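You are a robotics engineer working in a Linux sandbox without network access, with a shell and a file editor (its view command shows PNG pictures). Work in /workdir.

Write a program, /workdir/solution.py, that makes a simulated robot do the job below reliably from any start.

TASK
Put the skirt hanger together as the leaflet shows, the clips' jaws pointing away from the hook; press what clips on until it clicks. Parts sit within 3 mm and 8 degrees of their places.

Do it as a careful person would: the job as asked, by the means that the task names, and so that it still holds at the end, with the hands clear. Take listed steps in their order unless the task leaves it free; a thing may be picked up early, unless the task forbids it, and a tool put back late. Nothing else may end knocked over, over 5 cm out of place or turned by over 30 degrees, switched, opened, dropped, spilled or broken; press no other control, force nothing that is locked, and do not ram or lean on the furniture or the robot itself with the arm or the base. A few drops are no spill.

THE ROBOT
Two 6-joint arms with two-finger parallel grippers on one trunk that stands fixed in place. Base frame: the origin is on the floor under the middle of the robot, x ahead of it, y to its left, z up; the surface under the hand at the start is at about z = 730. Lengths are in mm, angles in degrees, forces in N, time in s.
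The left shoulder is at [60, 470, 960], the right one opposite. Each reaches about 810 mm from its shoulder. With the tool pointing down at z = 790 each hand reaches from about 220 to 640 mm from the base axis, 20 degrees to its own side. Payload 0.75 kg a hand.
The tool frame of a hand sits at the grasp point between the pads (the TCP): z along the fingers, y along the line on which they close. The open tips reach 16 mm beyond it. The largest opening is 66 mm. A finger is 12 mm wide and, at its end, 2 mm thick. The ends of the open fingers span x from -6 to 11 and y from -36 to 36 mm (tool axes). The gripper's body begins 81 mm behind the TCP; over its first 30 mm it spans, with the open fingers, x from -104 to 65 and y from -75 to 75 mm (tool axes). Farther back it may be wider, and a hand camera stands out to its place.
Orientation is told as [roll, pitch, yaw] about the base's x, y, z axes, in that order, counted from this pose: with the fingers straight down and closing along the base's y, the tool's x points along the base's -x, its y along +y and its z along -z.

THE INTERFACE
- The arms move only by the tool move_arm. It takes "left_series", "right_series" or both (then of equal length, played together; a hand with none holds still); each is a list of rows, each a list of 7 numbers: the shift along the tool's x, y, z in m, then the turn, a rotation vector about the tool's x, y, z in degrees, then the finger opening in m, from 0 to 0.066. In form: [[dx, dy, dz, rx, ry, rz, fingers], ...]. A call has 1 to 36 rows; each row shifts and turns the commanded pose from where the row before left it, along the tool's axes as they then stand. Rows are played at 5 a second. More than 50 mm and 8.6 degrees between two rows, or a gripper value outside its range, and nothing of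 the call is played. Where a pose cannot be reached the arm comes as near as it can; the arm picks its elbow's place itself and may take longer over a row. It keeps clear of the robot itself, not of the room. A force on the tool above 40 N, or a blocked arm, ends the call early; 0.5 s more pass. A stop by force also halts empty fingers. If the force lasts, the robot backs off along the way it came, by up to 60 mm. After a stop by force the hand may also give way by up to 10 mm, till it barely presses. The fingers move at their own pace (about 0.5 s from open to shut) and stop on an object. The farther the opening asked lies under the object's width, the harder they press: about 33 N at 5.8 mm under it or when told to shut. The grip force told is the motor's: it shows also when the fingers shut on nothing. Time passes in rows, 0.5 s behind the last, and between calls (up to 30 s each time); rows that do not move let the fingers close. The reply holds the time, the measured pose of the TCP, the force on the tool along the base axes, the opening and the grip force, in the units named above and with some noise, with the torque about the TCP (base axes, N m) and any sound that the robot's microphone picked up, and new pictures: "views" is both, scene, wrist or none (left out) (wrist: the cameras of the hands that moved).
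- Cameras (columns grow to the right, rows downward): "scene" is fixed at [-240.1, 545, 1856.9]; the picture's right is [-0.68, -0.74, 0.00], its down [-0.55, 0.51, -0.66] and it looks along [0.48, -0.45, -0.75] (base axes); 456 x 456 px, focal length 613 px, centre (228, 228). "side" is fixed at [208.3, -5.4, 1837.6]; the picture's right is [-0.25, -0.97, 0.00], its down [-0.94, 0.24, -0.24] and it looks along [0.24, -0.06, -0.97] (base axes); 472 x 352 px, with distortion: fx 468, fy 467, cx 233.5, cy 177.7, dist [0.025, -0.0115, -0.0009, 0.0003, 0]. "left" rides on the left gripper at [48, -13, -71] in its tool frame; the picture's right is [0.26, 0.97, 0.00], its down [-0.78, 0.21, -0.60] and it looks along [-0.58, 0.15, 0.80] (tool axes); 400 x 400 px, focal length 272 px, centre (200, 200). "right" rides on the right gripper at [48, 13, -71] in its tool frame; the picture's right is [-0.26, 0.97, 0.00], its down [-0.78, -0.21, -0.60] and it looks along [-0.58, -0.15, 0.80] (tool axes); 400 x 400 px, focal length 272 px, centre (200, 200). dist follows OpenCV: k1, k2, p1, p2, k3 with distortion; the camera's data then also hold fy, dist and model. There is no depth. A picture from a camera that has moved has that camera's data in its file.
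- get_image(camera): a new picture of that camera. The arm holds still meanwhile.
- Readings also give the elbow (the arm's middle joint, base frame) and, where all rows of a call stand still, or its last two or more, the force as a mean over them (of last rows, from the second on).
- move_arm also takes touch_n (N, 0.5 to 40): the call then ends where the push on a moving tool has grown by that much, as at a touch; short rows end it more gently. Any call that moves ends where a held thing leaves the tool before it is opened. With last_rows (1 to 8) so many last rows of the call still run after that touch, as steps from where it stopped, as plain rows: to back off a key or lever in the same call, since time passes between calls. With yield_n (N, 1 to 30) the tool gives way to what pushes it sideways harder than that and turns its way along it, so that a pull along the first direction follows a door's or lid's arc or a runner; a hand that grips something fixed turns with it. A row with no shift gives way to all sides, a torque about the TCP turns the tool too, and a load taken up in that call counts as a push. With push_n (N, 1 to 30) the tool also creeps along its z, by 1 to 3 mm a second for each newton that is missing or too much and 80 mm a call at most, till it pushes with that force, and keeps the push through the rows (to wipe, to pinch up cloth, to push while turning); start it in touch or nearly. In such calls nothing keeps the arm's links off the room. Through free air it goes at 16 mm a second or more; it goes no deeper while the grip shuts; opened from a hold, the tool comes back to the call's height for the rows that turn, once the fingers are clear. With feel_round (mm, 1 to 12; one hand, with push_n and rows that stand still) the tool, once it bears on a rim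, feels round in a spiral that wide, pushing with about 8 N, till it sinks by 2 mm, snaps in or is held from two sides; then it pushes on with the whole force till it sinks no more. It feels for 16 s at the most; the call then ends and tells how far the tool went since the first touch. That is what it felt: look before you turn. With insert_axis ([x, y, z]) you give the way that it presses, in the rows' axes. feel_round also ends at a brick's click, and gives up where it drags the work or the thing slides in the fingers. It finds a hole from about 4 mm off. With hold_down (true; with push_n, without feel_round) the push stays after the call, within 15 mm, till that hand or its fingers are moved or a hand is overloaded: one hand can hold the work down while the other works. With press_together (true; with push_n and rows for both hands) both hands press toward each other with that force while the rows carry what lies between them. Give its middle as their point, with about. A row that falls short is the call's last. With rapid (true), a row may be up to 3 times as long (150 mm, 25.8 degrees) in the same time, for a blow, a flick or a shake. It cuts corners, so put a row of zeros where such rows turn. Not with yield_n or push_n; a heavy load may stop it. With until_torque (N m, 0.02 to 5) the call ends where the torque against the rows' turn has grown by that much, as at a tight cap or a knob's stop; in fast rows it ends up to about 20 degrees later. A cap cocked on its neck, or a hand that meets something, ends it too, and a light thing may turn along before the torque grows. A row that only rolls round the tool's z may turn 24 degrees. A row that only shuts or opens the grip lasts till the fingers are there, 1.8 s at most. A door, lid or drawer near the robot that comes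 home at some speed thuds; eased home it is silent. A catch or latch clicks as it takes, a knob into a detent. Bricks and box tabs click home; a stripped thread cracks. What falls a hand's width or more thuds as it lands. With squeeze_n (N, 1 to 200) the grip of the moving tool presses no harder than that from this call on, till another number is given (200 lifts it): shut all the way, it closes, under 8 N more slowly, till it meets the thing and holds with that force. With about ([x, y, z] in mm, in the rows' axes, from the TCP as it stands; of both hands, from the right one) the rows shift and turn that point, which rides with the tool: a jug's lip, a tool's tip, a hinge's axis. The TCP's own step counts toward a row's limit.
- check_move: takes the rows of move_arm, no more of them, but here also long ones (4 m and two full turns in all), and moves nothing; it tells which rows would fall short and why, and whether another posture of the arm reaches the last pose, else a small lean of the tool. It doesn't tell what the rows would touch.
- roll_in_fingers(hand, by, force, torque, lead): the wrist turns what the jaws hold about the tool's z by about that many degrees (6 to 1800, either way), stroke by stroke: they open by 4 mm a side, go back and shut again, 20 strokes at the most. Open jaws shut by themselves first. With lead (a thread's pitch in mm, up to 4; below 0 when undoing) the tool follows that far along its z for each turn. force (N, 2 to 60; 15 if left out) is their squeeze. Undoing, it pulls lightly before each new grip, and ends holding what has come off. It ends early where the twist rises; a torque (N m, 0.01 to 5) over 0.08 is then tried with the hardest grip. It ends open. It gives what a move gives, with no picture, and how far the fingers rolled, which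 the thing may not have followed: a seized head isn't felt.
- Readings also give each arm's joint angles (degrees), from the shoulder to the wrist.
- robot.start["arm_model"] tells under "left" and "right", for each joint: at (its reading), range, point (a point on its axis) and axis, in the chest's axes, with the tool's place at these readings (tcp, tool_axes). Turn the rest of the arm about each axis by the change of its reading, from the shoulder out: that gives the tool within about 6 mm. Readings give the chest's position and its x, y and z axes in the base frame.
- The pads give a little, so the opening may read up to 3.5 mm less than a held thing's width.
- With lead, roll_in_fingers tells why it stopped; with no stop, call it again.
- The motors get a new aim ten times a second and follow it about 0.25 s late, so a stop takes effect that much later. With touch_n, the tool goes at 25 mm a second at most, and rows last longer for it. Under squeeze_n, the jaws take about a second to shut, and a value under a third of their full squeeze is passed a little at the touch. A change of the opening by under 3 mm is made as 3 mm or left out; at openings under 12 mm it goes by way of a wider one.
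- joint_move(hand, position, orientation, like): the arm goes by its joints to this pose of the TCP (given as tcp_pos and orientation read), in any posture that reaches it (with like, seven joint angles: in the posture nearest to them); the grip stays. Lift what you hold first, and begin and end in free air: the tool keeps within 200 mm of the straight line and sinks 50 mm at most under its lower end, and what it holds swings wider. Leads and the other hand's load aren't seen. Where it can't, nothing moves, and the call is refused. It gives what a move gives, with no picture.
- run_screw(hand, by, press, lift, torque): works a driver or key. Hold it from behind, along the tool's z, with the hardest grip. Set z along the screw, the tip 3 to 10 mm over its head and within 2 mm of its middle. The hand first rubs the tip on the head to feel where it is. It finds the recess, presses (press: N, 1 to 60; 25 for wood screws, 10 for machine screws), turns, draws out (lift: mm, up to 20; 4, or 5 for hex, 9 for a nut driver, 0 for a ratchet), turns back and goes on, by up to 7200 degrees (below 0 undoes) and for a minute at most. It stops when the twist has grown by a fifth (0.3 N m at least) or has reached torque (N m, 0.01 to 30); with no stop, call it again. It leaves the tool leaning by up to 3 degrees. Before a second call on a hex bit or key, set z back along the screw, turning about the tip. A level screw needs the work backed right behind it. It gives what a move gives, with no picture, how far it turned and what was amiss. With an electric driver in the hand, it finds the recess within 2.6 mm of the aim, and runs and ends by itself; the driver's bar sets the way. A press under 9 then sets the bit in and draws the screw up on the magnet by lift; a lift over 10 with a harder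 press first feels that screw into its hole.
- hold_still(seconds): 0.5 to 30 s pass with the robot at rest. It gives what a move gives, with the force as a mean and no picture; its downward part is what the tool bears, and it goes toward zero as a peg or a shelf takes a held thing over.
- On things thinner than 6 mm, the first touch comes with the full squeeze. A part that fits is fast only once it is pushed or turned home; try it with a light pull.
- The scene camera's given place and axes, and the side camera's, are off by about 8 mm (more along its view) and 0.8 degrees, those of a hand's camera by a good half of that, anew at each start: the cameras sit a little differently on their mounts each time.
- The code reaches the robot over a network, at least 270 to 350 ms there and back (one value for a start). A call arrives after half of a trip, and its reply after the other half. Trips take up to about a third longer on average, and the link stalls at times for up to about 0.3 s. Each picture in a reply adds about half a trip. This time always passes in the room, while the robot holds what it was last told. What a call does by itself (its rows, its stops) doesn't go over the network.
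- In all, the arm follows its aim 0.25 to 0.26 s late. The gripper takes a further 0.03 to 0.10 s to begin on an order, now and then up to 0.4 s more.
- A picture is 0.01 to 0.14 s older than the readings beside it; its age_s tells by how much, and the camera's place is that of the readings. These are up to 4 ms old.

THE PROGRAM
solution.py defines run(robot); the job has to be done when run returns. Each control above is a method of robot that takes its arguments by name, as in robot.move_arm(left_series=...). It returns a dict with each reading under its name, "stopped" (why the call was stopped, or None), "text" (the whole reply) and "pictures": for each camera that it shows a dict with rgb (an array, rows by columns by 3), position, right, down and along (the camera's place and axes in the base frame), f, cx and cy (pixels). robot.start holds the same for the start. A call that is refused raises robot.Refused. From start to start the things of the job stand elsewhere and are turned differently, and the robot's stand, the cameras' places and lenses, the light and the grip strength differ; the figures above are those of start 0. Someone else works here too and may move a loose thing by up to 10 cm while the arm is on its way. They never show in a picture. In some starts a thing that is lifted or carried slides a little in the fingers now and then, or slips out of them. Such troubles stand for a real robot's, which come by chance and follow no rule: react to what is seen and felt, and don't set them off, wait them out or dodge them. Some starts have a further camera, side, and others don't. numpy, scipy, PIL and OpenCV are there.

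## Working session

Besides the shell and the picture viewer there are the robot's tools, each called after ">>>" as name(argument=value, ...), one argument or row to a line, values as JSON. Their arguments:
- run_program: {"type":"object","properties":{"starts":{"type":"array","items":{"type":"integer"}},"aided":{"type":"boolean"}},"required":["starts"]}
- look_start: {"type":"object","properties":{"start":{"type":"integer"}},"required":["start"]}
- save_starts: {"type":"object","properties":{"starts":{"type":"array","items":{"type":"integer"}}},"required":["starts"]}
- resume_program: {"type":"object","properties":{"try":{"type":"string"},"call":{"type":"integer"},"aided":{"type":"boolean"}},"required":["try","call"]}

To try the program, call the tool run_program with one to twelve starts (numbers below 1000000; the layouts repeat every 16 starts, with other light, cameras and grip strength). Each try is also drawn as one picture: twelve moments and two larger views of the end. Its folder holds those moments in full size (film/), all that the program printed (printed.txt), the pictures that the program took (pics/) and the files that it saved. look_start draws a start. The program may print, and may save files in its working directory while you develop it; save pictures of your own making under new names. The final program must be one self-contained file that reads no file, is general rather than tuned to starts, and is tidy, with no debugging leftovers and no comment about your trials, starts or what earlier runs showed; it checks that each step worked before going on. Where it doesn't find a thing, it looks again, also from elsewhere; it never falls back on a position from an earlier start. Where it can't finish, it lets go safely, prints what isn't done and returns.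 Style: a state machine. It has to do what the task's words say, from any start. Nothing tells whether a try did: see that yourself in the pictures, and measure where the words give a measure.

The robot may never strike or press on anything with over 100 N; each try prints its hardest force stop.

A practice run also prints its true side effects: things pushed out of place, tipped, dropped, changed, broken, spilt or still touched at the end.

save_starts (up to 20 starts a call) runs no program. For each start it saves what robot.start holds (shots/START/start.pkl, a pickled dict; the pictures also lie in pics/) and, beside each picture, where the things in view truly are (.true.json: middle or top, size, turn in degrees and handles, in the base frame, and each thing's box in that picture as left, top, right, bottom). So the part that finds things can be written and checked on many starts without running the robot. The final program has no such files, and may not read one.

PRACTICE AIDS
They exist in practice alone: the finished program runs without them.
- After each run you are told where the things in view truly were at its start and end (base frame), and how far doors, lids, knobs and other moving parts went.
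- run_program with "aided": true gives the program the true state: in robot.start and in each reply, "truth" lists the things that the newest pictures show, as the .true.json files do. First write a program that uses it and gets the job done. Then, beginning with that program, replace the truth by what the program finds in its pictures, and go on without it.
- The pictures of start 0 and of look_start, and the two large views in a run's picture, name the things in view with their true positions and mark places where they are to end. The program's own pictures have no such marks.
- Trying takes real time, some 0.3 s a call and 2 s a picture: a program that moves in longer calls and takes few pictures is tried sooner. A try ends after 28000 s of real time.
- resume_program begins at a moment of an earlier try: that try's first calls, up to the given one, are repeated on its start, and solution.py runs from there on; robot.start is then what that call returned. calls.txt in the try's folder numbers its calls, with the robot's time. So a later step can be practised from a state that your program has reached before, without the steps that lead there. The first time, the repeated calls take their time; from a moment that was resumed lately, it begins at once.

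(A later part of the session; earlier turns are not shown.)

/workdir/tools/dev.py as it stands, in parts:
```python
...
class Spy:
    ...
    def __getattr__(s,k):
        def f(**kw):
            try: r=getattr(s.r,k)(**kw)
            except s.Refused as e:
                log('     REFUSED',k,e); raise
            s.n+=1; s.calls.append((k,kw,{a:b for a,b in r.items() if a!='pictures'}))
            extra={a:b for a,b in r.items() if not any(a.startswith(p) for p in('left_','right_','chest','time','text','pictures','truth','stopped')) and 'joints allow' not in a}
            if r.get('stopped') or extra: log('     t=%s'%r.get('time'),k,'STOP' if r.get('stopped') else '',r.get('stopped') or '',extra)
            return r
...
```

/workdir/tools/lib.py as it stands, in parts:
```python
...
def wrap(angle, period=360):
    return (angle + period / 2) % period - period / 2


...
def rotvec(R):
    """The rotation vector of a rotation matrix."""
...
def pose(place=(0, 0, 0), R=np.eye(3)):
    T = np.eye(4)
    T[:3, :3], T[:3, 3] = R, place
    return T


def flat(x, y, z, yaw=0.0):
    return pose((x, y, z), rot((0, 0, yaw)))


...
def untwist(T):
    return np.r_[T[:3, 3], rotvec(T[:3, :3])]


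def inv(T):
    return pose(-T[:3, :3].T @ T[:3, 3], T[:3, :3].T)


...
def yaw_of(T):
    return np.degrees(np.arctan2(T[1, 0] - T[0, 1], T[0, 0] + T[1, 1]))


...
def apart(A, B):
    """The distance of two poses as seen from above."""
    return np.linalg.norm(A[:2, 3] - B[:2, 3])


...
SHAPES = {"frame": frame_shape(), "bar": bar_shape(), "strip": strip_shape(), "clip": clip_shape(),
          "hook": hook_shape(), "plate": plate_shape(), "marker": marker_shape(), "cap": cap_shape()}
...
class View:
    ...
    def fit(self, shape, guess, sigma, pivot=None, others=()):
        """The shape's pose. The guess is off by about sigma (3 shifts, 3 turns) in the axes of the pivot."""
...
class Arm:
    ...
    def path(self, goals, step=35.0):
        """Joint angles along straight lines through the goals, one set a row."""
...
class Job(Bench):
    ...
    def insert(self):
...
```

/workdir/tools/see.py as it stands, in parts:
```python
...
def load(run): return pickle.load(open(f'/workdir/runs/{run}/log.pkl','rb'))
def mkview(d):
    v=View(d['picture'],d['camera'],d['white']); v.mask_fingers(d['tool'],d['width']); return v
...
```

```bash
cd /workdir && for r in 022_start0 022_start2; do echo == $r; grep -v "sight\|search" runs/$r/out.txt | cut -c1-260; done
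```

```text
== 022_start0
#0 STATE set_up bar
#33 bar [(0.92, '(436.0 226.0 743.0 y0.0 t0.0)'), (0.91, '(436.0 182.0 743.0 y0.0 t0.0)'), (0.91, '(436.0 268.0 743.0 y0.0 t0.0)')]
#33 strip [(0.86, '(436.0 358.0 743.0 y91.3 t0.0)'), (0.86, '(436.0 312.0 743.0 y91.3 t0.0)')]
#33 clip [(0.85, '(328.0 -458.0 735.0 y-87.3 t0.0)'), (0.84, '(326.0 -384.0 735.0 y-87.3 t0.0)'), (0.84, '(408.0 -456.0 735.0 y90.9 t0.0)'), (0.83, '(402.0 -308.0 735.0 y100.0 t0.0)'), (0.82, '(324.0 -310.0 735.0 y100.0 t0.0)'), (0.82, '(402.0 -380.0 735.0 y-9
#33 hook [(0.76, '(526.0 -324.0 743.0 y-88.2 t0.0)')]
#33 plate [(0.83, '(466.0 -440.0 735.0 y88.9 t0.0)')]
#33 marker [(0.83, '(516.0 -440.0 735.0 y90.0 t0.0)')]
#33 cap [(0.9, '(568.0 -408.0 735.0 y20.0 t0.0)'), (0.82, '(632.0 -462.0 735.0 y0.0 t0.0)')]
#33 STATE bring_frame bar
#33 drag left (-135.0 -50.2 17.2 y0.0 t180.0) 3 3
#35 see frame left 341.52 0.85 [-0.23 -0.31 -0.99  0.77 -0.11 -0.2 ]
#40 gripped 17.1 (-48.9 -136.7 19.0 y-137.0 t179.8)
#41 dragged 17.1 [-2.   6.4  4.8]
#44 see frame left 322.83 0.88 [-1.89 -0.39 -0.64  0.72 -0.11 -0.38]
#44 STATE bring_frame bar
#44 STATE touch_table bar
#46 see frame left 426.86 0.89 [ 0.03 -0.37  0.39 -0.31  0.01 -0.01]
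#48 sound left [330.68  21.6  730.  ] 1.31 [-6.8 11.3 12.1]
#49 error [ 0.2   0.47 -0.03 -1.23  2.97 -0.17 -2.14  1.83  2.7   0.21  0.12  0.    0.44]
#51 see frame right 397.2 0.79 [-6.86 -4.69 -0.11  0.03  0.06  1.32]
#53 sound right [ 329.22 -162.44  730.  ] 0.32 [-3.7 -4.2 18.4]
#56 sound right [ 397.62 -105.46  730.  ] 0.4 [-10.4 -10.   12.3]
#57 error [ 0.36 -0.13 -0.38  3.79  1.88 -2.1  -1.98 -0.21 -0.92 -0.26 -0.07 -0.04 -0.75]
#57 MARK ready t= 177.0 cpu 9
#57 STATE choose bar
#57 move left 16.26 (436.0 182.0 743.0 y180.0 t0.0) (-5.9 0.0 13.5 y180.0 t172.0) False
#57 STATE inspect bar
#59 inspect [0.99] 238.82 (439.1 184.5 739.8 y-179.9 t0.8) true(450 180 743 y0 t0)
#59 STATE pick bar
#60 hover 0.99 262.76 (440.3 184.8 742.0 y-179.7 t0.1) true(450 180 743 y0 t0)
#65 at [-0.4   0.06  1.49  0.11 -0.08 -0.15] [ 0.2 -0.6  2.4]
#66 grip 10.9 [-1.4 -0.5  3.8]
#67 held 0.89 222.45 [-0.41  0.16 -1.39  0.04 -0.19  0.19] 10.9
#67 STATE carry bar
#68 held 0.83 222.49 [-0.04  0.17 -1.75 -0.01 -0.06  0.  ] 10.9
#68 see frame left 51.73 0.78 [ 6.02  6.05 -0.33  0.29 -0.11 -1.41]
#68 STATE hand_over bar
#70 laid [ 1.62  1.29 -0.19  0.07 -0.08  0.47]
#72 STATE inspect bar
#74 inspect [0.98] 211.36 (313.4 -71.4 735.8 y-88.0 t0.1) true(330 -80 738 y90 t0)
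#74 STATE pick bar
#75 hover 0.93 236.73 (313.5 -70.5 736.6 y-87.9 t0.2) true(330 -80 738 y90 t0)
#78 at [-0.41 -0.01 -1.45  0.1  -0.18  0.27] [1.3 0.8 2.2]
#79 grip 10.9 [0.7 0.7 4.9]
#80 held 0.83 156.16 [-0.09 -0.28  1.74 -0.06 -0.01  0.09] 10.9
#80 STATE carry bar
#81 held 0.84 153.29 [-0.53 -0.28  2.2  -0.14 -0.14  0.04] 10.9
#81 see frame right 170.22 0.85 [-5.53 -6.53 -0.03 -0.01 -0.14  1.37]
#81 STATE insert bar
#84 held 0.85 153.27 [-0.67 -0.3   2.33 -0.15 -0.18  0.04] 10.9
#84 see frame right 173.12 0.76 [-0.04 -0.18 -0.24 -0.03 -0.03 -0.12]
#84 hover [-1.12 -0.45 17.44 -0.06  0.09  0.09]
#87 held 0.85 153.8 [-0.79 -0.31  2.35 -0.14 -0.16  0.06] 10.9
#87 see frame right 168.4 0.76 [0.12 0.03 0.14 0.03 0.01 0.09]
#87 hover [-1.12  1.15 16.32  0.12  0.26 -0.04]
#88 held 0.84 154.77 [-0.84 -0.31  2.36 -0.13 -0.14  0.06] 10.9
#88 see frame right 165.06 0.76 [-0.14  0.23  0.05 -0.    0.02  0.05]
#88 hover [ 0.15 -0.18 15.59 -0.07 -0.08 -0.09]
#89 probe [ 0.2  -0.19 11.54  0.16  0.21  0.05] [-1.7 -1.4  8.8]
#90 STATE insert bar
#93 held 0.8 158.97 [-0.79 -0.31  2.37 -0.14 -0.37  0.11] 10.9
#93 see frame right 160.78 0.77 [-0.14 -0.05  0.04  0.03 -0.03 -0.17]
#93 hover [ 1.43 -0.73 15.76 -0.32 -0.2   0.16]
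#96 held 0.82 157.66 [-0.82 -0.31  2.36 -0.17 -0.35  0.11] 10.9
#96 see frame right 166.45 0.76 [ 0.27 -0.28  0.   -0.06  0.11  0.28]
#96 hover [-0.37 -0.48 16.33  0.13  0.04 -0.16]
#97 probe [-0.5   0.61 11.57 -0.06  0.06 -0.07] [-5.7 -5.9  5.4]
#98 STATE insert bar
#101 held 0.81 162.41 [-0.94 -0.34  2.39 -0.2  -0.37  0.21] 10.9
#101 see frame right 163.57 0.76 [-0.51  0.7  -0.04  0.04 -0.08 -0.05]
#101 hover [ 0.92 -0.84 16.59 -0.35 -0.12 -0.11]
#102 held 0.81 162.45 [-0.89 -0.33  2.4  -0.21 -0.4   0.19] 10.9
#102 see frame right 166.2 0.73 [-0.02  0.05 -0.03 -0.02  0.02  0.02]
#102 hover [-0.23  0.23 16.68 -0.03  0.17 -0.12]
#103 probe [-0.8   0.81 11.63  0.19  0.26 -0.02] [-6.3 -8.3  6.8]
#104 STATE insert bar
#107 held 0.84 161.09 [-0.66 -0.3   2.27 -0.22 -0.36  0.17] 10.9
#107 see frame right 164.1 0.8 [-0.39  0.3   0.07  0.03 -0.03 -0.06]
#107 hover [ 0.89 -0.77 15.51 -0.07 -0.14  0.2 ]
#108 held 0.82 160.86 [-0.73 -0.31  2.27 -0.26 -0.32  0.18] 10.9
#108 see frame right 167.39 0.77 [-0.01  0.09 -0.08 -0.02  0.01 -0.03]
#108 hover [-0.03 -0.06 16.3  -0.1  -0.09  0.24]
#109 probe [-1.85  0.74 11.71  0.43  0.28  0.27] [2.1 2.8 9.9]
#110 STATE insert bar
#111 held 0.8 157.67 [-0.68 -0.29  2.25 -0.29 -0.29  0.11] 10.9
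#111 see frame right 173.33 0.74 [ 2.07 -0.75 -0.03 -0.02 -0.03  0.19]
#111 hover [-1.69  0.33 16.37 -0.11  0.1  -0.05]
#114 held 0.82 157.68 [-0.7  -0.28  2.23 -0.31 -0.27  0.11] 10.9
#114 see frame right 168.37 0.72 [-0.03 -0.18  0.05  0.01  0.01  0.11]
#114 hover [-0.12 -0.51 17.02 -0.13  0.07 -0.17]
#115 probe [-0.24 -0.38 11.66  0.09  0.24 -0.49] [-3.7 -4.1 10. ]
#116 STATE insert bar
#119 held 0.83 155.81 [-0.69 -0.28  2.23 -0.32 -0.31  0.09] 10.9
#119 see frame right 164.45 0.74 [ 0.34 -0.04 -0.1  -0.04  0.04  0.07]
#119 hover [-1.14 -1.59 16.4   0.11  0.16  0.  ]
#121 held 0.83 156.5 [-0.67 -0.28  2.22 -0.34 -0.32  0.09] 10.9
#121 see frame right 163.02 0.8 [-0.23  0.03  0.2   0.05  0.02 -0.08]
#121 hover [ 0.15 -0.09 15.99 -0.06  0.05 -0.11]
#122 probe [-1.23  4.34 11.73  0.35  0.43 -0.45] [-6.8 -7.5  4.8]
#123 STATE insert bar
#126 held 0.82 157.83 [-0.7  -0.29  2.2  -0.34 -0.05  0.13] 10.9
#126 see frame right 163.92 0.82 [-0.87  1.02 -0.12  0.01 -0.06 -0.05]
#126 hover [-0.02  0.42 17.33  0.44 -0.06  0.23]
#127 probe [ 0.08  1.7  11.82  0.03  0.03 -0.44] [-7.1 -6.5  6.6]
#128 STATE insert bar
#129 held 0.81 162.81 [-0.76 -0.3   2.27 -0.36 -0.45  0.12] 10.9
#129 see frame right 166.9 0.8 [ 0.01 -0.07  0.07 -0.02  0.06  0.05]
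#129 hover [-0.11  0.7  16.88  0.14  0.51 -0.32]
#131 held 0.82 163.53 [-0.8  -0.3   2.29 -0.38 -0.47  0.13] 10.9
#131 see frame right 166.06 0.77 [-0.18  0.23 -0.06  0.01 -0.08 -0.07]
#131 hover [-0.28 -0.65 16.54  0.01  0.24  0.36]
#132 held 0.83 162.82 [-0.83 -0.3   2.31 -0.39 -0.47  0.12] 10.9
#132 see frame right 165.57 0.77 [ 0.16 -0.04  0.05  0.01  0.04  0.02]
#132 hover [-0.51 -0.49 16.56 -0.02  0.3   0.35]
#135 held 0.82 161.46 [-0.82 -0.29  2.29 -0.39 -0.45  0.11] 10.9
#135 see frame right 165.24 0.78 [-0.38  0.06  0.11  0.01  0.02  0.  ]
#135 hover [-0.07  0.23 16.13  0.16 -0.08 -0.12]
#136 probe [ 0.21  2.82 11.52  0.19  0.32  0.2 ] [-1.4 -1.4  8.1]
#137 STATE insert bar
#138 held 0.82 161.97 [-0.79 -0.3   2.3  -0.4  -0.38  0.13] 10.9
#138 see frame right 162.4 0.82 [-0.39  0.09 -0.14 -0.03  0.    0.03]
#138 hover [ 0.17 -0.73 17.11 -0.02  0.19 -0.55]
#141 held 0.82 161.95 [-0.78 -0.29  2.29 -0.43 -0.37  0.12] 10.9
#141 see frame right 163.29 0.76 [0.21 0.23 0.11 0.01 0.04 0.  ]
#141 hover [-0.99 -0.27 16.81 -0.06 -0.04 -0.11]
#142 held 0.82 161.91 [-0.81 -0.29  2.27 -0.44 -0.36  0.12] 10.9
#142 see frame right 159.99 0.82 [-0.15  0.15 -0.04 -0.01 -0.04 -0.08]
#142 hover [-0.2  -0.42 16.57 -0.06 -0.01 -0.05]
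#143 probe [ 2.14 -1.89 11.46 -0.05 -0.03 -0.39] [-5.  -5.5  8.1]
#144 STATE insert bar
#147 held 0.82 164.07 [-0.86 -0.3   2.29 -0.44 -0.71  0.15] 10.9
#147 see frame right 164.67 0.78 [ 0.08 -0.21  0.01  0.02 -0.05  0.03]
#147 hover [-0.31 -0.76 16.16 -0.19  0.14  0.21]
#150 held 0.8 164.65 [-0.93 -0.3   2.28 -0.43 -0.67  0.14] 10.9
#150 see frame right 162.46 0.78 [ 0.16  0.12 -0.09 -0.01  0.    0.07]
#150 hover [ 0.73  0.08 15.67  0.21 -0.34  0.05]
#151 probe [-0.91  1.62 11.72  0.03  0.07  0.06] [-7.2 -7.7  5.1]
#152 STATE insert bar
#155 held 0.83 160.64 [-0.81 -0.28  2.27 -0.4  -0.7   0.06] 10.9
#155 see frame right 164.23 0.8 [-0.55  0.52 -0.   -0.   -0.01 -0.11]
#155 hover [ 1.32  0.63 18.03  0.05  0.3   0.03]
#158 held 0.82 161.62 [-0.75 -0.28  2.23 -0.37 -0.71  0.07] 10.9
#158 see frame right 165.98 0.75 [-0.18  0.07  0.03 -0.01  0.    0.1 ]
#158 hover [-0.14 -0.43 16.56  0.08  0.19 -0.08]
#159 probe [-0.82  0.4  11.46  0.09  0.18 -0.37] [-6.4 -6.9  4.8]
#160 STATE insert bar
#162 held 0.82 162.91 [-0.7  -0.29  2.18 -0.34 -0.88  0.08] 10.9
#162 see frame right 171.8 0.78 [ 0.24  0.01 -0.22 -0.02 -0.05 -0.05]
#162 hover [-0.2  -0.46 16.42  0.15  0.25  0.17]
#163 probe [ 0.22 -1.96 12.02  0.16  0.25  0.65] [-6.1 -6.7  6.9]
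#164 END 0 t= 354.1 cpu 11
== 022_start2
#0 STATE set_up bar
#34 bar [(0.95, '(470.0 214.0 743.0 y0.0 t0.0)'), (0.94, '(470.0 170.0 743.0 y0.0 t0.0)'), (0.94, '(470.0 258.0 743.0 y0.0 t0.0)')]
#34 strip [(0.87, '(472.0 302.0 743.0 y91.3 t0.0)'), (0.87, '(472.0 348.0 743.0 y91.3 t0.0)')]
#34 clip [(0.85, '(326.0 -468.0 735.0 y-87.3 t0.0)'), (0.85, '(326.0 -392.0 735.0 y-96.4 t0.0)'), (0.84, '(404.0 -468.0 735.0 y-87.3 t0.0)'), (0.83, '(400.0 -392.0 735.0 y-32.7 t0.0)'), (0.82, '(326.0 -320.0 735.0 y-87.3 t0.0)'), (0.81, '(404.0 -318.0 735.0 y1
#34 hook [(0.42, '(526.0 -338.0 743.0 y-88.2 t0.0)')]
#34 plate [(0.82, '(464.0 -452.0 735.0 y88.9 t0.0)')]
#34 marker [(0.81, '(516.0 -452.0 735.0 y90.0 t0.0)')]
#34 cap [(0.91, '(554.0 -458.0 735.0 y20.0 t0.0)'), (0.91, '(624.0 -480.0 735.0 y20.0 t0.0)')]
#34 STATE bring_frame bar
#34 drag right (135.0 9.8 17.2 y0.0 t180.0) 12 12
#36 see frame right 272.85 0.31 [10.58  1.3  -2.74 -0.01 -0.06  0.1 ]
#36 STATE find_frame bar
#42 STATE bring_frame bar
#42 drag right (135.0 9.8 17.2 y0.0 t180.0) 10 10
#44 see frame right 261.41 0.79 [-0.36 -0.29  1.25 -0.29  0.15  0.08]
#47 gripped 17.2 (9.0 133.3 17.8 y-7.8 t179.8)
#48 dragged 17.2 [ 5.4  3.2 -5.4]
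#51 see frame right 246.4 0.9 [-1.18  0.23 -0.08 -0.01 -0.37  0.11]
#51 STATE bring_frame bar
#51 STATE touch_table bar
#53 see frame left 417.0 0.01 [-1.1   0.05 -0.82 -0.08  0.11  0.19]
#53 STATE find_frame bar
#60 STATE bring_frame bar
#60 drag right (135.0 -50.2 17.2 y0.0 t180.0) 4 4
#62 see frame right 326.78 0.8 [ 0.67 -0.42  0.49 -0.24 -0.23 -0.1 ]
#66      t=249.8 move_arm STOP stopped in row 2 (right hand): the force on the tool passed its limit at 42 N (the readings are from after the stop); the commanded pose is now the measured one {'stops so far': '1, the hardest at 42 N'}
#67      t=250.9 joint_move   {'stops so far': '1, the hardest at 42 N'}
#68      t=253.0 move_arm   {'stops so far': '1, the hardest at 42 N'}
#68 gripped 0.0 (-42.5 136.6 29.0 y-145.7 t178.8)
#68 dragged 0.0 [-1.3 -3.4 10.9]
#69      t=254.6 move_arm   {'stops so far': '1, the hardest at 42 N'}
#70      t=255.9 move_arm   {'stops so far': '1, the hardest at 42 N'}
#71      t=257.3 move_arm   {'stops so far': '1, the hardest at 42 N'}
#71 see frame right 299.38 0.8 [-8.14  2.72 -1.22  1.18  0.33 -1.28]
#71 STATE bring_frame bar
#71 drag right (135.0 -50.2 17.2 y0.0 t180.0) 4 4
#72      t=258.9 move_arm   {'stops so far': '1, the hardest at 42 N'}
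#73      t=260.2 move_arm   {'stops so far': '1, the hardest at 42 N'}
#73 see frame right 339.65 0.78 [ 0.49 -0.41  0.47 -0.1  -0.07 -0.16]
#74      t=261.6 move_arm   {'stops so far': '1, the hardest at 42 N'}
#75      t=263.1 move_arm   {'stops so far': '1, the hardest at 42 N'}
#76      t=264.4 move_arm   {'stops so far': '1, the hardest at 42 N'}
#77      t=265.6 move_arm   {'stops so far': '1, the hardest at 42 N'}
#78      t=267.2 move_arm   {'stops so far': '1, the hardest at 42 N'}
#78 gripped 17.2 (-51.0 136.0 15.2 y153.3 t179.4)
#79      t=269.5 move_arm   {'stops so far': '1, the hardest at 42 N'}
#79 dragged 17.2 [ 3.6  3.3 -4.6]
#80      t=271.2 move_arm   {'stops so far': '1, the hardest at 42 N'}
#81      t=272.4 move_arm   {'stops so far': '1, the hardest at 42 N'}
#82      t=273.9 move_arm   {'stops so far': '1, the hardest at 42 N'}
#82 see frame right 309.17 0.86 [ 1.85 -0.04 -0.31  0.1  -0.41 -0.19]
#82 STATE bring_frame bar
#82 STATE touch_table bar
#83      t=277.4 move_arm   {'stops so far': '1, the hardest at 42 N'}
#84      t=281.0 move_arm   {'stops so far': '1, the hardest at 42 N'}
#84 see frame left 433.52 0.11 [ 5.27  0.25  1.89  0.05 -0.03  0.3 ]
#84 STATE find_frame bar
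#85      t=284.9 move_arm   {'stops so far': '1, the hardest at 42 N'}
#86      t=289.3 move_arm   {'stops so far': '1, the hardest at 42 N'}
#87      t=292.9 move_arm   {'stops so far': '1, the hardest at 42 N'}
#88      t=296.5 move_arm   {'stops so far': '1, the hardest at 42 N'}
#89      t=302.6 move_arm   {'stops so far': '1, the hardest at 42 N'}
#90      t=308.7 move_arm   {'stops so far': '1, the hardest at 42 N'}
#90 STATE bring_frame bar
#90 STATE touch_table bar
#91      t=312.6 move_arm   {'stops so far': '1, the hardest at 42 N'}
#92      t=317.1 move_arm   {'stops so far': '1, the hardest at 42 N'}
#92 see frame left 419.15 0.24 [ 6.51  1.9  -2.08 -0.07 -0.97 -0.3 ]
#92 STATE find_frame bar
#93      t=321.0 move_arm   {'stops so far': '1, the hardest at 42 N'}
#94      t=325.2 move_arm   {'stops so far': '1, the hardest at 42 N'}
#95      t=328.9 move_arm   {'stops so far': '1, the hardest at 42 N'}
#96      t=332.7 move_arm   {'stops so far': '1, the hardest at 42 N'}
#97      t=337.8 move_arm   {'stops so far': '1, the hardest at 42 N'}
#98      t=344.6 move_arm   {'stops so far': '1, the hardest at 42 N'}
#98 STATE bring_frame bar
#98 drag left (-135.0 -50.2 17.2 y0.0 t180.0) 2 2
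#99      t=351.2 move_arm   {'stops so far': '1, the hardest at 42 N'}
#100      t=355.3 move_arm   {'stops so far': '1, the hardest at 42 N'}
#100 see frame left 317.14 0.43 [ 3.88  2.88 -4.9  -0.33  0.08  0.52]
#100 STATE find_frame bar
#101      t=359.4 move_arm   {'stops so far': '1, the hardest at 42 N'}
#102      t=363.6 move_arm   {'stops so far': '1, the hardest at 42 N'}
#103      t=367.3 move_arm   {'stops so far': '1, the hardest at 42 N'}
#104      t=371.1 move_arm   {'stops so far': '1, the hardest at 42 N'}
#105      t=378.9 move_arm   {'stops so far': '1, the hardest at 42 N'}
#106      t=383.0 move_arm   {'stops so far': '1, the hardest at 42 N'}
#106 STATE bring_frame bar
#106 STATE touch_table bar
#107      t=390.2 move_arm   {'stops so far': '1, the hardest at 42 N'}
#108      t=393.9 move_arm   {'stops so far': '1, the hardest at 42 N'}
#108 see frame left 421.77 0.11 [ 5.17 -0.16  3.84  0.1  -0.04 -0.16]
#108 STATE find_frame bar
#109      t=397.8 move_arm   {'stops so far': '1, the hardest at 42 N'}
#110      t=402.1 move_arm   {'stops so far': '1, the hardest at 42 N'}
#111      t=405.8 move_arm   {'stops so far': '1, the hardest at 42 N'}
#112      t=409.7 move_arm   {'stops so far': '1, the hardest at 42 N'}
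#113      t=417.1 move_arm   {'stops so far': '1, the hardest at 42 N'}
#114      t=426.5 move_arm   {'stops so far': '1, the hardest at 42 N'}
#115      t=428.3 move_arm   {'stops so far': '1, the hardest at 42 N'}
#115 STATE bring_frame bar
#115 STATE touch_table bar
#116      t=434.7 move_arm   {'stops so far': '1, the hardest at 42 N'}
#117      t=438.4 move_arm   {'stops so far': '1, the hardest at 42 N'}
#117 see frame left 422.87 0.1 [ 5.08  0.66  2.62  0.02 -0.09 -0.16]
#117 STATE find_frame bar
#118      t=442.3 move_arm   {'stops so far': '1, the hardest at 42 N'}
#119      t=446.6 move_arm   {'stops so far': '1, the hardest at 42 N'}
#120      t=450.3 move_arm   {'stops so far': '1, the hardest at 42 N'}
#121      t=454.2 move_arm   {'stops so far': '1, the hardest at 42 N'}
#122      t=462.0 move_arm   {'stops so far': '1, the hardest at 42 N'}
#123      t=471.3 move_arm   {'stops so far': '1, the hardest at 42 N'}
#124      t=473.8 move_arm   {'stops so far': '1, the hardest at 42 N'}
#124 STATE bring_frame bar
#124 drag left (-135.0 -50.2 17.2 y0.0 t180.0) 2 2
#125      t=481.1 move_arm   {'stops so far': '1, the hardest at 42 N'}
#126      t=485.0 move_arm   {'stops so far': '1, the hardest at 42 N'}
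#126 see frame left 312.65 0.75 [ 2.13 16.29 -0.72  1.12 -0.18  0.8 ]
#127      t=486.7 move_arm   {'stops so far': '1, the hardest at 42 N'}
#128      t=488.2 move_arm   {'stops so far': '1, the hardest at 42 N'}
#129      t=489.4 move_arm   {'stops so far': '1, the hardest at 42 N'}
#130      t=490.7 move_arm   {'stops so far': '1, the hardest at 42 N'}
#131      t=492.4 move_arm   {'stops so far': '1, the hardest at 42 N'}
#131 gripped 17.2 (-49.8 -135.2 19.6 y59.6 t179.7)
#132      t=493.9 move_arm   {'stops so far': '1, the hardest at 42 N'}
#132 dragged 17.2 [ 4.9 -6.3 -0.6]
#133      t=495.6 move_arm   {'stops so far': '1, the hardest at 42 N'}
#134      t=496.9 move_arm   {'stops so far': '1, the hardest at 42 N'}
#135      t=498.4 move_arm   {'stops so far': '1, the hardest at 42 N'}
#135 see frame left 310.06 0.84 [ 0.19  1.06 -1.57  0.68  0.01 -0.26]
#135 STATE bring_frame bar
#135 STATE touch_table bar
#136      t=499.8 move_arm   {'stops so far': '1, the hardest at 42 N'}
#137      t=503.1 move_arm   {'stops so far': '1, the hardest at 42 N'}
#137 see frame left 430.18 0.82 [ 0.85 -1.59  0.42 -0.23  0.29 -0.16]
#138      t=505.2 move_arm   {'stops so far': '1, the hardest at 42 N'}
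#139      t=507.7 move_arm   {'stops so far': '1, the hardest at 42 N'}
#139 sound left [333.87   1.47 730.  ] 2.29 [-6.4 10.9 15.6]
#140      t=509.1 move_arm   {'stops so far': '1, the hardest at 42 N'}
#140 error [-0.35 -0.11 -1.09  3.1  -3.52  1.67  2.06 -0.93 -3.59  0.12  0.21 -0.04 -0.41]
#141      t=513.1 move_arm   {'stops so far': '1, the hardest at 42 N'}
#142      t=516.0 move_arm   {'stops so far': '1, the hardest at 42 N'}
#142 see frame right 379.43 0.23 [-2.34 -1.07  0.55  0.22 -0.72 -0.56]
#142 STATE find_frame bar
#143      t=517.6 move_arm   {'stops so far': '1, the hardest at 42 N'}
#144      t=521.4 move_arm   {'stops so far': '1, the hardest at 42 N'}
#145      t=525.1 move_arm   {'stops so far': '1, the hardest at 42 N'}
#146      t=529.0 move_arm   {'stops so far': '1, the hardest at 42 N'}
#147      t=536.4 move_arm   {'stops so far': '1, the hardest at 42 N'}
#148      t=545.7 move_arm   {'stops so far': '1, the hardest at 42 N'}
#149      t=547.0 move_arm   {'stops so far': '1, the hardest at 42 N'}
#149 STATE bring_frame bar
#149 drag left (-135.0 -50.2 17.2 y0.0 t180.0) 2 2
#150      t=552.3 move_arm   {'stops so far': '1, the hardest at 42 N'}
#151      t=556.6 move_arm   {'stops so far': '1, the hardest at 42 N'}
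#151 see frame left 243.28 0.72 [ 2.12  9.4   1.61  0.03 -0.1   0.71]
#152      t=558.3 move_arm   {'stops so far': '1, the hardest at 42 N'}
#153      t=559.7 move_arm   {'stops so far': '1, the hardest at 42 N'}
#154      t=561.0 move_arm   {'stops so far': '1, the hardest at 42 N'}
#155      t=562.7 move_arm   {'stops so far': '1, the hardest at 42 N'}
#155 gripped 17.2 (-48.9 -134.7 17.4 y11.1 t179.8)
#156      t=564.0 move_arm   {'stops so far': '1, the hardest at 42 N'}
#156 dragged 17.2 [ 2.1 -5.2 -3.3]
#157      t=566.1 move_arm   {'stops so far': '1, the hardest at 42 N'}
#158      t=567.4 move_arm   {'stops so far': '1, the hardest at 42 N'}
#159      t=568.8 move_arm   {'stops so far': '1, the hardest at 42 N'}
#159 see frame left 304.12 0.83 [ 0.28  5.09 -2.14  0.49  0.01  0.06]
#159 STATE bring_frame bar
#159 STATE choose bar
#159 move left 17.52 (470.0 170.0 743.0 y180.0 t0.0) (-8.0 0.0 12.5 y180.0 t164.0) False
#159 STATE inspect bar
#160      t=570.4 move_arm   {'stops so far': '1, the hardest at 42 N'}
#161      t=574.3 move_arm   {'stops so far': '1, the hardest at 42 N'}
#161 inspect [0.97] 277.97 (469.4 169.9 743.8 y179.5 t0.2) true(450 180 743 y0 t0)
#161 STATE pick bar
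#162      t=576.2 move_arm   {'stops so far': '1, the hardest at 42 N'}
#162 hover 0.97 292.59 (469.6 170.5 743.3 y179.5 t0.1) true(450 180 743 y0 t0)
#163      t=577.6 move_arm   {'stops so far': '1, the hardest at 42 N'}
#164      t=578.9 move_arm   {'stops so far': '1, the hardest at 42 N'}
#165      t=580.4 move_arm   {'stops so far': '1, the hardest at 42 N'}
#165 at [-0.25 -0.31  0.25  0.01 -0.18 -0.09] [0.1 1.  1.5]
#166      t=582.1 move_arm   {'stops so far': '1, the hardest at 42 N'}
#166 grip 10.9 [ 5.9 -3.1  5.8]
#167      t=583.7 move_arm   {'stops so far': '1, the hardest at 42 N'}
#167 held 0.93 219.18 [ 0.46  0.25 -0.73 -0.03 -0.25  0.1 ] 10.9
#167 STATE carry bar
#168      t=590.2 move_arm   {'stops so far': '1, the hardest at 42 N'}
#168 held 0.87 218.2 [ 0.31  0.24 -0.76  0.04 -0.11  0.  ] 10.9
#168 see frame left 55.43 0.69 [ 0.99 -0.35 -0.04  0.   -0.02 -0.28]
#168 STATE hand_over bar
#169      t=591.9 move_arm   {'stops so far': '1, the hardest at 42 N'}
#170      t=593.1 move_arm   {'stops so far': '1, the hardest at 42 N'}
#171      t=594.5 move_arm   {'stops so far': '1, the hardest at 42 N'}
#172      t=596.4 move_arm   {'stops so far': '1, the hardest at 42 N'}
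#172 laid [ 0.77 -0.78 -1.59 -0.08  0.05  0.17]
#173      t=598.0 move_arm   {'stops so far': '1, the hardest at 42 N'}
#174      t=600.1 move_arm   {'stops so far': '1, the hardest at 42 N'}
#174 STATE inspect bar
#175      t=607.0 move_arm   {'stops so far': '1, the hardest at 42 N'}
#176      t=610.5 move_arm   {'stops so far': '1, the hardest at 42 N'}
#176 inspect [0.98] 213.69 (304.6 -93.2 737.7 y-90.6 t0.0) true(301 -87 738 y90 t0)
#176 STATE pick bar
#177      t=612.6 move_arm   {'stops so far': '1, the hardest at 42 N'}
#177 hover 0.94 237.14 (304.8 -91.6 737.6 y-90.7 t0.2) true(301 -87 738 y90 t0)
#178      t=614.3 move_arm   {'stops so far': '1, the hardest at 42 N'}
#179      t=615.7 move_arm   {'stops so far': '1, the hardest at 42 N'}
#180      t=617.0 move_arm   {'stops so far': '1, the hardest at 42 N'}
#180 at [-0.29 -0.33  0.06  0.15 -0.3  -0.15] [1.7 2.2 1.1]
#181      t=618.6 move_arm   {'stops so far': '1, the hardest at 42 N'}
#181 grip 10.9 [-0.1 -1.5  1.5]
#182      t=620.3 move_arm   {'stops so far': '1, the hardest at 42 N'}
#182 held 0.79 99.67 [ 0.39 -0.3  -0.41  0.01 -0.16  0.21] 10.9
#182 STATE carry bar
#183      t=622.8 move_arm   {'stops so far': '1, the hardest at 42 N'}
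#183 held 0.84 98.36 [ 0.48 -0.11 -0.43  0.04 -0.29 -0.06] 10.9
#183 see frame right 172.48 0.79 [ -2.38 -12.84   0.42   0.02  -0.02  -0.37]
#183 STATE insert bar
#184      t=624.6 move_arm   {'stops so far': '1, the hardest at 42 N'}
#185      t=626.1 move_arm   {'stops so far': '1, the hardest at 42 N'}
#186      t=627.5 move_arm   {'stops so far': '1, the hardest at 42 N'}
#186 held 0.78 101.57 [ 0.69 -0.09 -0.44  0.05 -0.43 -0.14] 10.9
#186 see frame right 155.8 0.76 [-0.05  0.3  -0.25 -0.02  0.03  0.05]
#186 hover [ 0.25 -0.09 15.47  0.09  0.11  0.13]
#187      t=630.0 move_arm   {'stops so far': '1, the hardest at 42 N'}
#187 probe [-0.36 -0.36 11.13  0.09 -0.2   0.13] [-5.6 -6.1  1.1]
#188      t=631.5 move_arm   {'stops so far': '1, the hardest at 42 N'}
#188 STATE insert bar
#189      t=632.7 move_arm   {'stops so far': '1, the hardest at 42 N'}
#190      t=634.2 move_arm   {'stops so far': '1, the hardest at 42 N'}
#191      t=635.6 move_arm   {'stops so far': '1, the hardest at 42 N'}
#191 held 0.75 100.22 [ 0.89 -0.1  -0.46  0.05 -0.53 -0.17] 10.9
#191 see frame right 157.9 0.75 [ 0.48  0.03 -0.1  -0.05  0.05  0.01]
#191 hover [-0.52 -0.45 16.04  0.04  0.05  0.14]
#192      t=638.1 move_arm   {'stops so far': '1, the hardest at 42 N'}
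#192 probe [ 0.38 -0.93  9.26  0.04  0.05  0.24] [-1.3 -1.7  1.5]
#193      t=640.4 move_arm   {'stops so far': '1, the hardest at 42 N'}
#193 down [0.11 1.17 1.85 0.35 0.04 0.13] [-5.9 -5.6  2. ] true(394 -85 738 y90 t0)
#193 IN bar 1
#193 STATE press bar
#194      t=642.2 move_arm   {'stops so far': '1, the hardest at 42 N'}
#194 press [-0.82  1.58  0.14  0.35  0.14  0.13] [-1.6 -1.  11.2] None
#195      t=644.1 move_arm   {'stops so far': '1, the hardest at 42 N'}
#195 press [-0.97  1.6  -0.06  0.15  0.24 -0.07] [-0.1  1.6 19.6] None
#196      t=646.0 move_arm   {'stops so far': '1, the hardest at 42 N'}
#196 press [-0.3   1.56 -4.38 -0.06 -0.05  0.04] [-0.8 -1.  22.8] None
#197      t=647.8 move_arm   {'stops so far': '1, the hardest at 42 N'}
#197 press [-0.03  1.35 -5.4  -0.05  0.05 -0.06] [ 6.7  8.2 30.1] None
#198      t=649.3 move_arm   {'stops so far': '1, the hardest at 42 N'}
#199      t=651.0 move_arm   {'stops so far': '1, the hardest at 42 N'}
#200      t=653.0 move_arm   {'stops so far': '1, the hardest at 42 N'}
#200 STATE check bar
#201      t=654.9 move_arm   {'stops so far': '1, the hardest at 42 N'}
#201 see frame right 331.07 0.87 [ 0.38  1.11  0.77  0.01 -0.22 -0.15]
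#201 CHECK bar 0.97 [-0.94  0.56  0.05 -0.12 -0.02  0.07] true(394 -85 738 y90 t0) true(358 -85 730 y-90 t0)
#201 MARK 1 t= 654.9 cpu 31
#201 STATE choose bar
#201 move left 16.83 (470.0 214.0 743.0 y0.0 t0.0) (-0.7 0.0 14.6 y0.0 t164.0) False
#201 STATE inspect bar
#202      t=658.5 move_arm   {'stops so far': '1, the hardest at 42 N'}
#203      t=662.1 move_arm   {'stops so far': '1, the hardest at 42 N'}
#203 inspect [0.94] 175.1 (470.2 213.5 744.0 y-0.1 t0.1) true(450 223 743 y0 t0)
#203 STATE pick bar
#204      t=664.4 move_arm   {'stops so far': '1, the hardest at 42 N'}
#204 hover 0.94 197.22 (473.1 214.5 743.1 y0.0 t0.2) true(450 223 743 y0 t0)
#205      t=665.9 move_arm   {'stops so far': '1, the hardest at 42 N'}
#206      t=667.2 move_arm   {'stops so far': '1, the hardest at 42 N'}
#207      t=668.4 move_arm   {'stops so far': '1, the hardest at 42 N'}
#208      t=669.9 move_arm   {'stops so far': '1, the hardest at 42 N'}
#209      t=671.2 move_arm   {'stops so far': '1, the hardest at 42 N'}
#210      t=672.4 move_arm   {'stops so far': '1, the hardest at 42 N'}
#210 at [ 1.28  1.1   1.54 -0.04  0.44 -0.31] [ 0.1 -0.6 -4.3]
#211      t=674.1 move_arm   {'stops so far': '1, the hardest at 42 N'}
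#211 grip 10.9 [ 1.8 -0.7  0. ]
#212      t=676.2 move_arm STOP stopped in row 4 (left hand): the held thing left the tool; the commanded pose is now the measured one {'stops so far': '1, the hardest at 42 N'}
#213      t=677.4 joint_move   {'stops so far': '1, the hardest at 42 N'}
#214      t=678.4 move_arm   {'stops so far': '1, the hardest at 42 N'}
#214 held 0.49 64.5 [-1.14 -1.54 -1.39 -0.04 -0.23  0.94] 0.0
#214 END 1 t= 678.4 cpu 31
```

```bash
cd /workdir && sed -i "s/and 'joints allow' not in a}/and 'joints allow' not in a and 'stops so far' not in a}/" tools/dev.py && cat > tools/bias.py <<'EOF'
import sys; sys.path.insert(0,'/workdir/tools')
from see import *
calls,DATA,V,F=load(sys.argv[1]); name=sys.argv[2]; lo,hi=int(sys.argv[3]),int(sys.argv[4])
D=[]
for n in range(lo,hi):
    fs=[f for f in F if V[f['view']]['n']==n]
    a=[f for f in fs if f['shape']==name]; b=[f for f in fs if f['shape'].startswith('hanger')]
    t=calls[n][2].get('truth')
    if not(a and b and t): continue
    t=t['things'] if isinstance(t,dict) else t
    fr=[x for x in t if 'frame' in x['name']]; ps=[x for x in t if x['name'].endswith(name)]
    if not(fr and ps): continue
    Tf=flat(*fr[0]['centre'][:2],730,fr[0]['yaw']); est=inv(b[-1]['pose'])@a[-1]['pose']
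    tr=min((inv(Tf)@flat(*p['centre'][:2],p['foot_top_z'][0],p['yaw']) for p in ps),key=lambda T:apart(T,est))
    d=np.r_[(est-tr)[:3,3],wrap(yaw_of(est)-yaw_of(tr),180)]; D.append(d)
print(len(D),'est-true mean',np.mean(D,0),'sd',np.std(D,0))
EOF
python3 tools/bias.py 022_start0 bar 81 164; python3 tools/bias.py 022_start2 bar 183 193; python3 tools/see.py 022_start0 87 88 2 2
```

```text
27 est-true mean [-2.74  1.22 -1.13 -0.25] sd [0.36 0.37 0.45 0.3 ]
3 est-true mean [-0.77  0.66  1.06 -0.03] sd [0.21 0.17 0.34 0.24]
2 views
```

View /workdir/v/m.png

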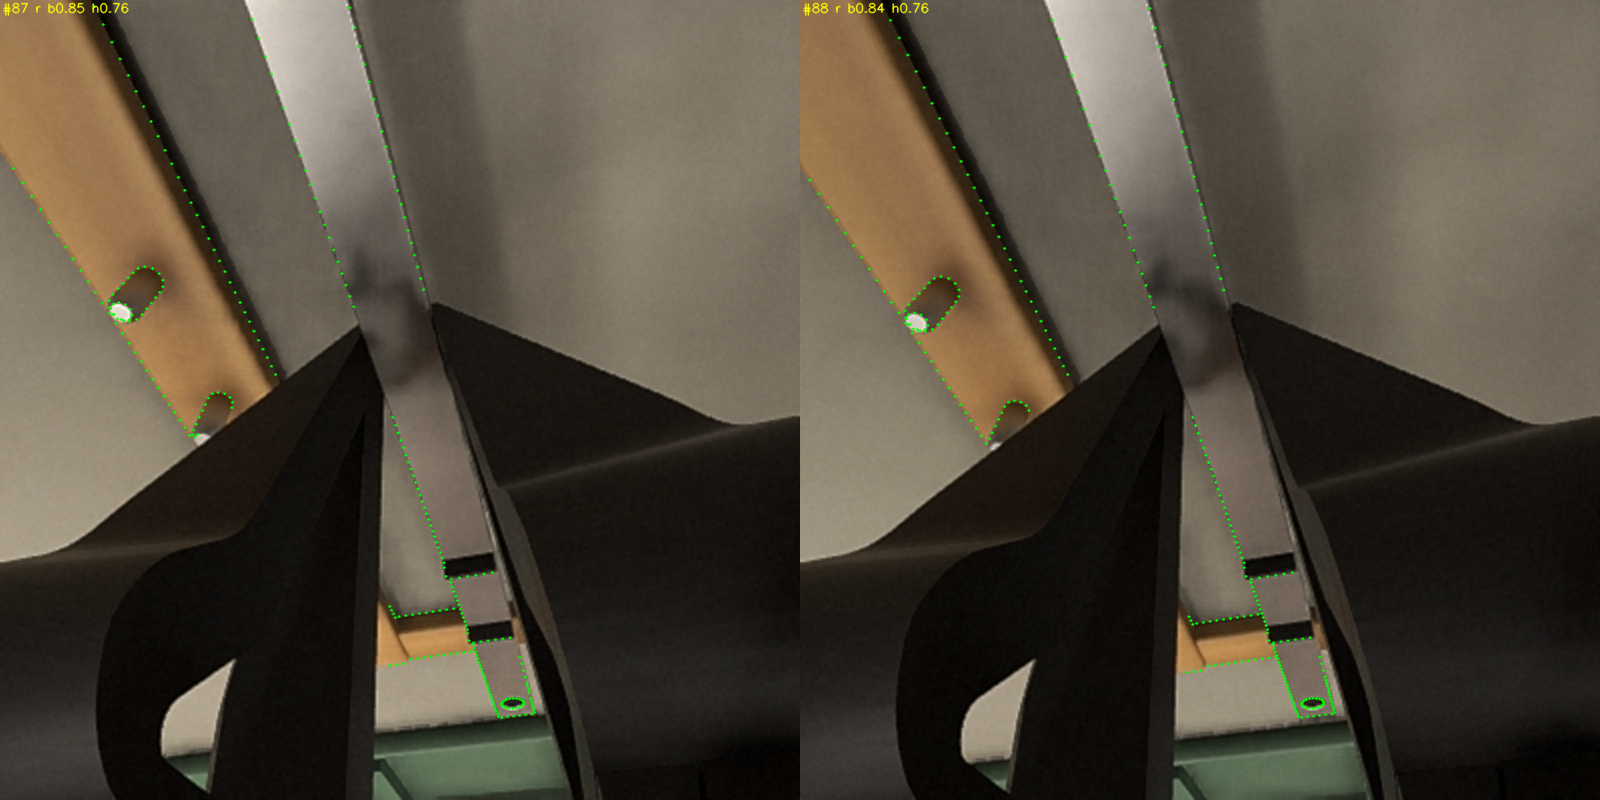

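```bash
cd /workdir && cat > /tmp/a.py <<'EOF'
import sys; sys.path.insert(0,'/workdir/tools')
from see import *
for run,ns in (('022_start0',(84,87,88,101,115,135)),('022_start2',(186,191))):
  calls,DATA,V,F=load(run)
  for n in ns:
    fs=[f for f in F if V[f['view']]['n']==n]
    a=[f for f in fs if f['shape']=='bar']; b=[f for f in fs if f['shape'].startswith('hanger')]
    if not a: continue
    a,b=a[-1],b[-1]; d=V[a['view']]; v=mkview(d)
    t=calls[n][2].get('truth'); t=t['things'] if isinstance(t,dict) else t
    fr=[x for x in t if 'frame' in x['name']][0]; Tf=flat(*fr['centre'][:2],730,fr['yaw'])
    est=inv(b['pose'])@a['pose']
    tr=min((inv(Tf)@flat(*p['centre'][:2],p['foot_top_z'][0],p['yaw']) for p in t if p['name'].endswith('bar')),key=lambda T:apart(T,est))
    piv=b['pose']@pose((0,36,15))
    fb=v.fit(SHAPES['frame'],b['pose'],(3,3,3,1,1,1),piv,[(SHAPES['bar'],a['pose'])])
    fa=v.fit(SHAPES['bar'],a['pose'],(3,3,3,1,1,1),a['pose'])
    sd=lambda f:np.sqrt(np.diag(np.linalg.inv(f.information+np.diag(np.array([3,3,3,1,1,1.])**-2))))
    print(n,'bias',(est-tr)[:3,3],'frame free',untwist(inv(piv)@fb.pose@inv(b['pose'])@piv),round(fb.share,2),sd(fb),'\n     bar free',untwist(inv(b['pose']@pose(est[:3,3]))@fa.pose@inv(a['pose'])@b['pose']@pose(est[:3,3])),round(fa.share,2),sd(fa),'rot',rotvec(est[:3,:3]))
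  print(d['error'], untwist(inv(d['tool'])@d['camera']), d['picture']['f'])
EOF
python3 /tmp/a.py; python3 tools/see.py 022_start0 88 88 5 1 150,250,300,400
```

```text
84 bias [-2.12  1.55 -0.96] frame free [-0.1  -0.01  0.63 -0.52 -0.23 -0.1 ] 0.77 [0.13 0.14 0.33 0.27 0.1  0.09] 
     bar free [-0.19  0.03 -0.13  0.07  0.02 -0.  ] 0.84 [0.5  0.11 0.34 0.81 0.11 0.04] rot [-0.06  0.09  0.09]
87 bias [-3.12  1.15 -2.08] frame free [-0.11 -0.09  0.87 -0.57 -0.31 -0.16] 0.78 [0.13 0.14 0.34 0.26 0.1  0.09] 
     bar free [-0.07  0.02 -0.07  0.07  0.01 -0.  ] 0.84 [0.5  0.11 0.35 0.82 0.11 0.04] rot [ 0.12  0.26 -0.04]
88 bias [-2.85  1.82 -0.81] frame free [-0.05 -0.1   0.88 -0.57 -0.29 -0.12] 0.77 [0.14 0.15 0.34 0.26 0.1  0.11] 
     bar free [-0.05  0.01 -0.03  0.08  0.    0.  ] 0.84 [0.5  0.11 0.34 0.82 0.11 0.04] rot [-0.07 -0.08 -0.09]
101 bias [-3.18  1.08 -0.81] frame free [-0.11 -0.09  0.89 -0.58 -0.3  -0.16] 0.76 [0.14 0.15 0.35 0.26 0.1  0.1 ] 
     bar free [-0.04 -0.   -0.04 -0.1   0.01  0.  ] 0.81 [0.47 0.11 0.34 0.79 0.11 0.04] rot [-0.35 -0.12 -0.07]
135 bias [-2.87  1.   -1.27] frame free [-0.02 -0.2   0.92 -0.44 -0.32 -0.14] 0.79 [0.13 0.14 0.34 0.27 0.1  0.09] 
     bar free [ 0. -0.  0.  0. -0.  0.] 0.83 [0.47 0.11 0.34 0.79 0.1  0.04] rot [ 0.16 -0.08  0.16]
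[ 0.36 -0.13 -0.38  3.79  1.88 -2.1  -1.98 -0.21 -0.92 -0.26 -0.07 -0.04 -0.75] [ 52.11  11.84 -69.23 -25.91 -33.74 100.93] 272.0
186 bias [-0.75  0.91  1.07] frame free [ 0.21 -0.74  1.79 -0.27 -0.6  -0.29] 0.84 [0.11 0.15 0.31 0.27 0.1  0.07] 
     bar free [ 0.82 -0.06  0.25  0.01  0.38  0.11] 0.77 [1.45 0.18 0.51 0.99 0.72 0.19] rot [0.09 0.11 0.13]
191 bias [-0.52  0.55  0.64] frame free [ 0.03 -0.24  1.95 -1.27 -0.47 -0.22] 0.83 [0.11 0.18 0.32 0.27 0.1  0.08] 
     bar free [ 0.74 -0.06  0.22 -0.01  0.34  0.1 ] 0.77 [1.52 0.19 0.54 0.99 0.74 0.2 ] rot [0.04 0.05 0.14]
[-1.08 -0.29  0.41  0.36  1.82 -1.59  4.63 -2.47  0.46 -0.14  0.25 -0.03 -0.45] [ 47.59  15.61 -71.27 -25.71 -32.81 101.26] 272.0
1 views
```

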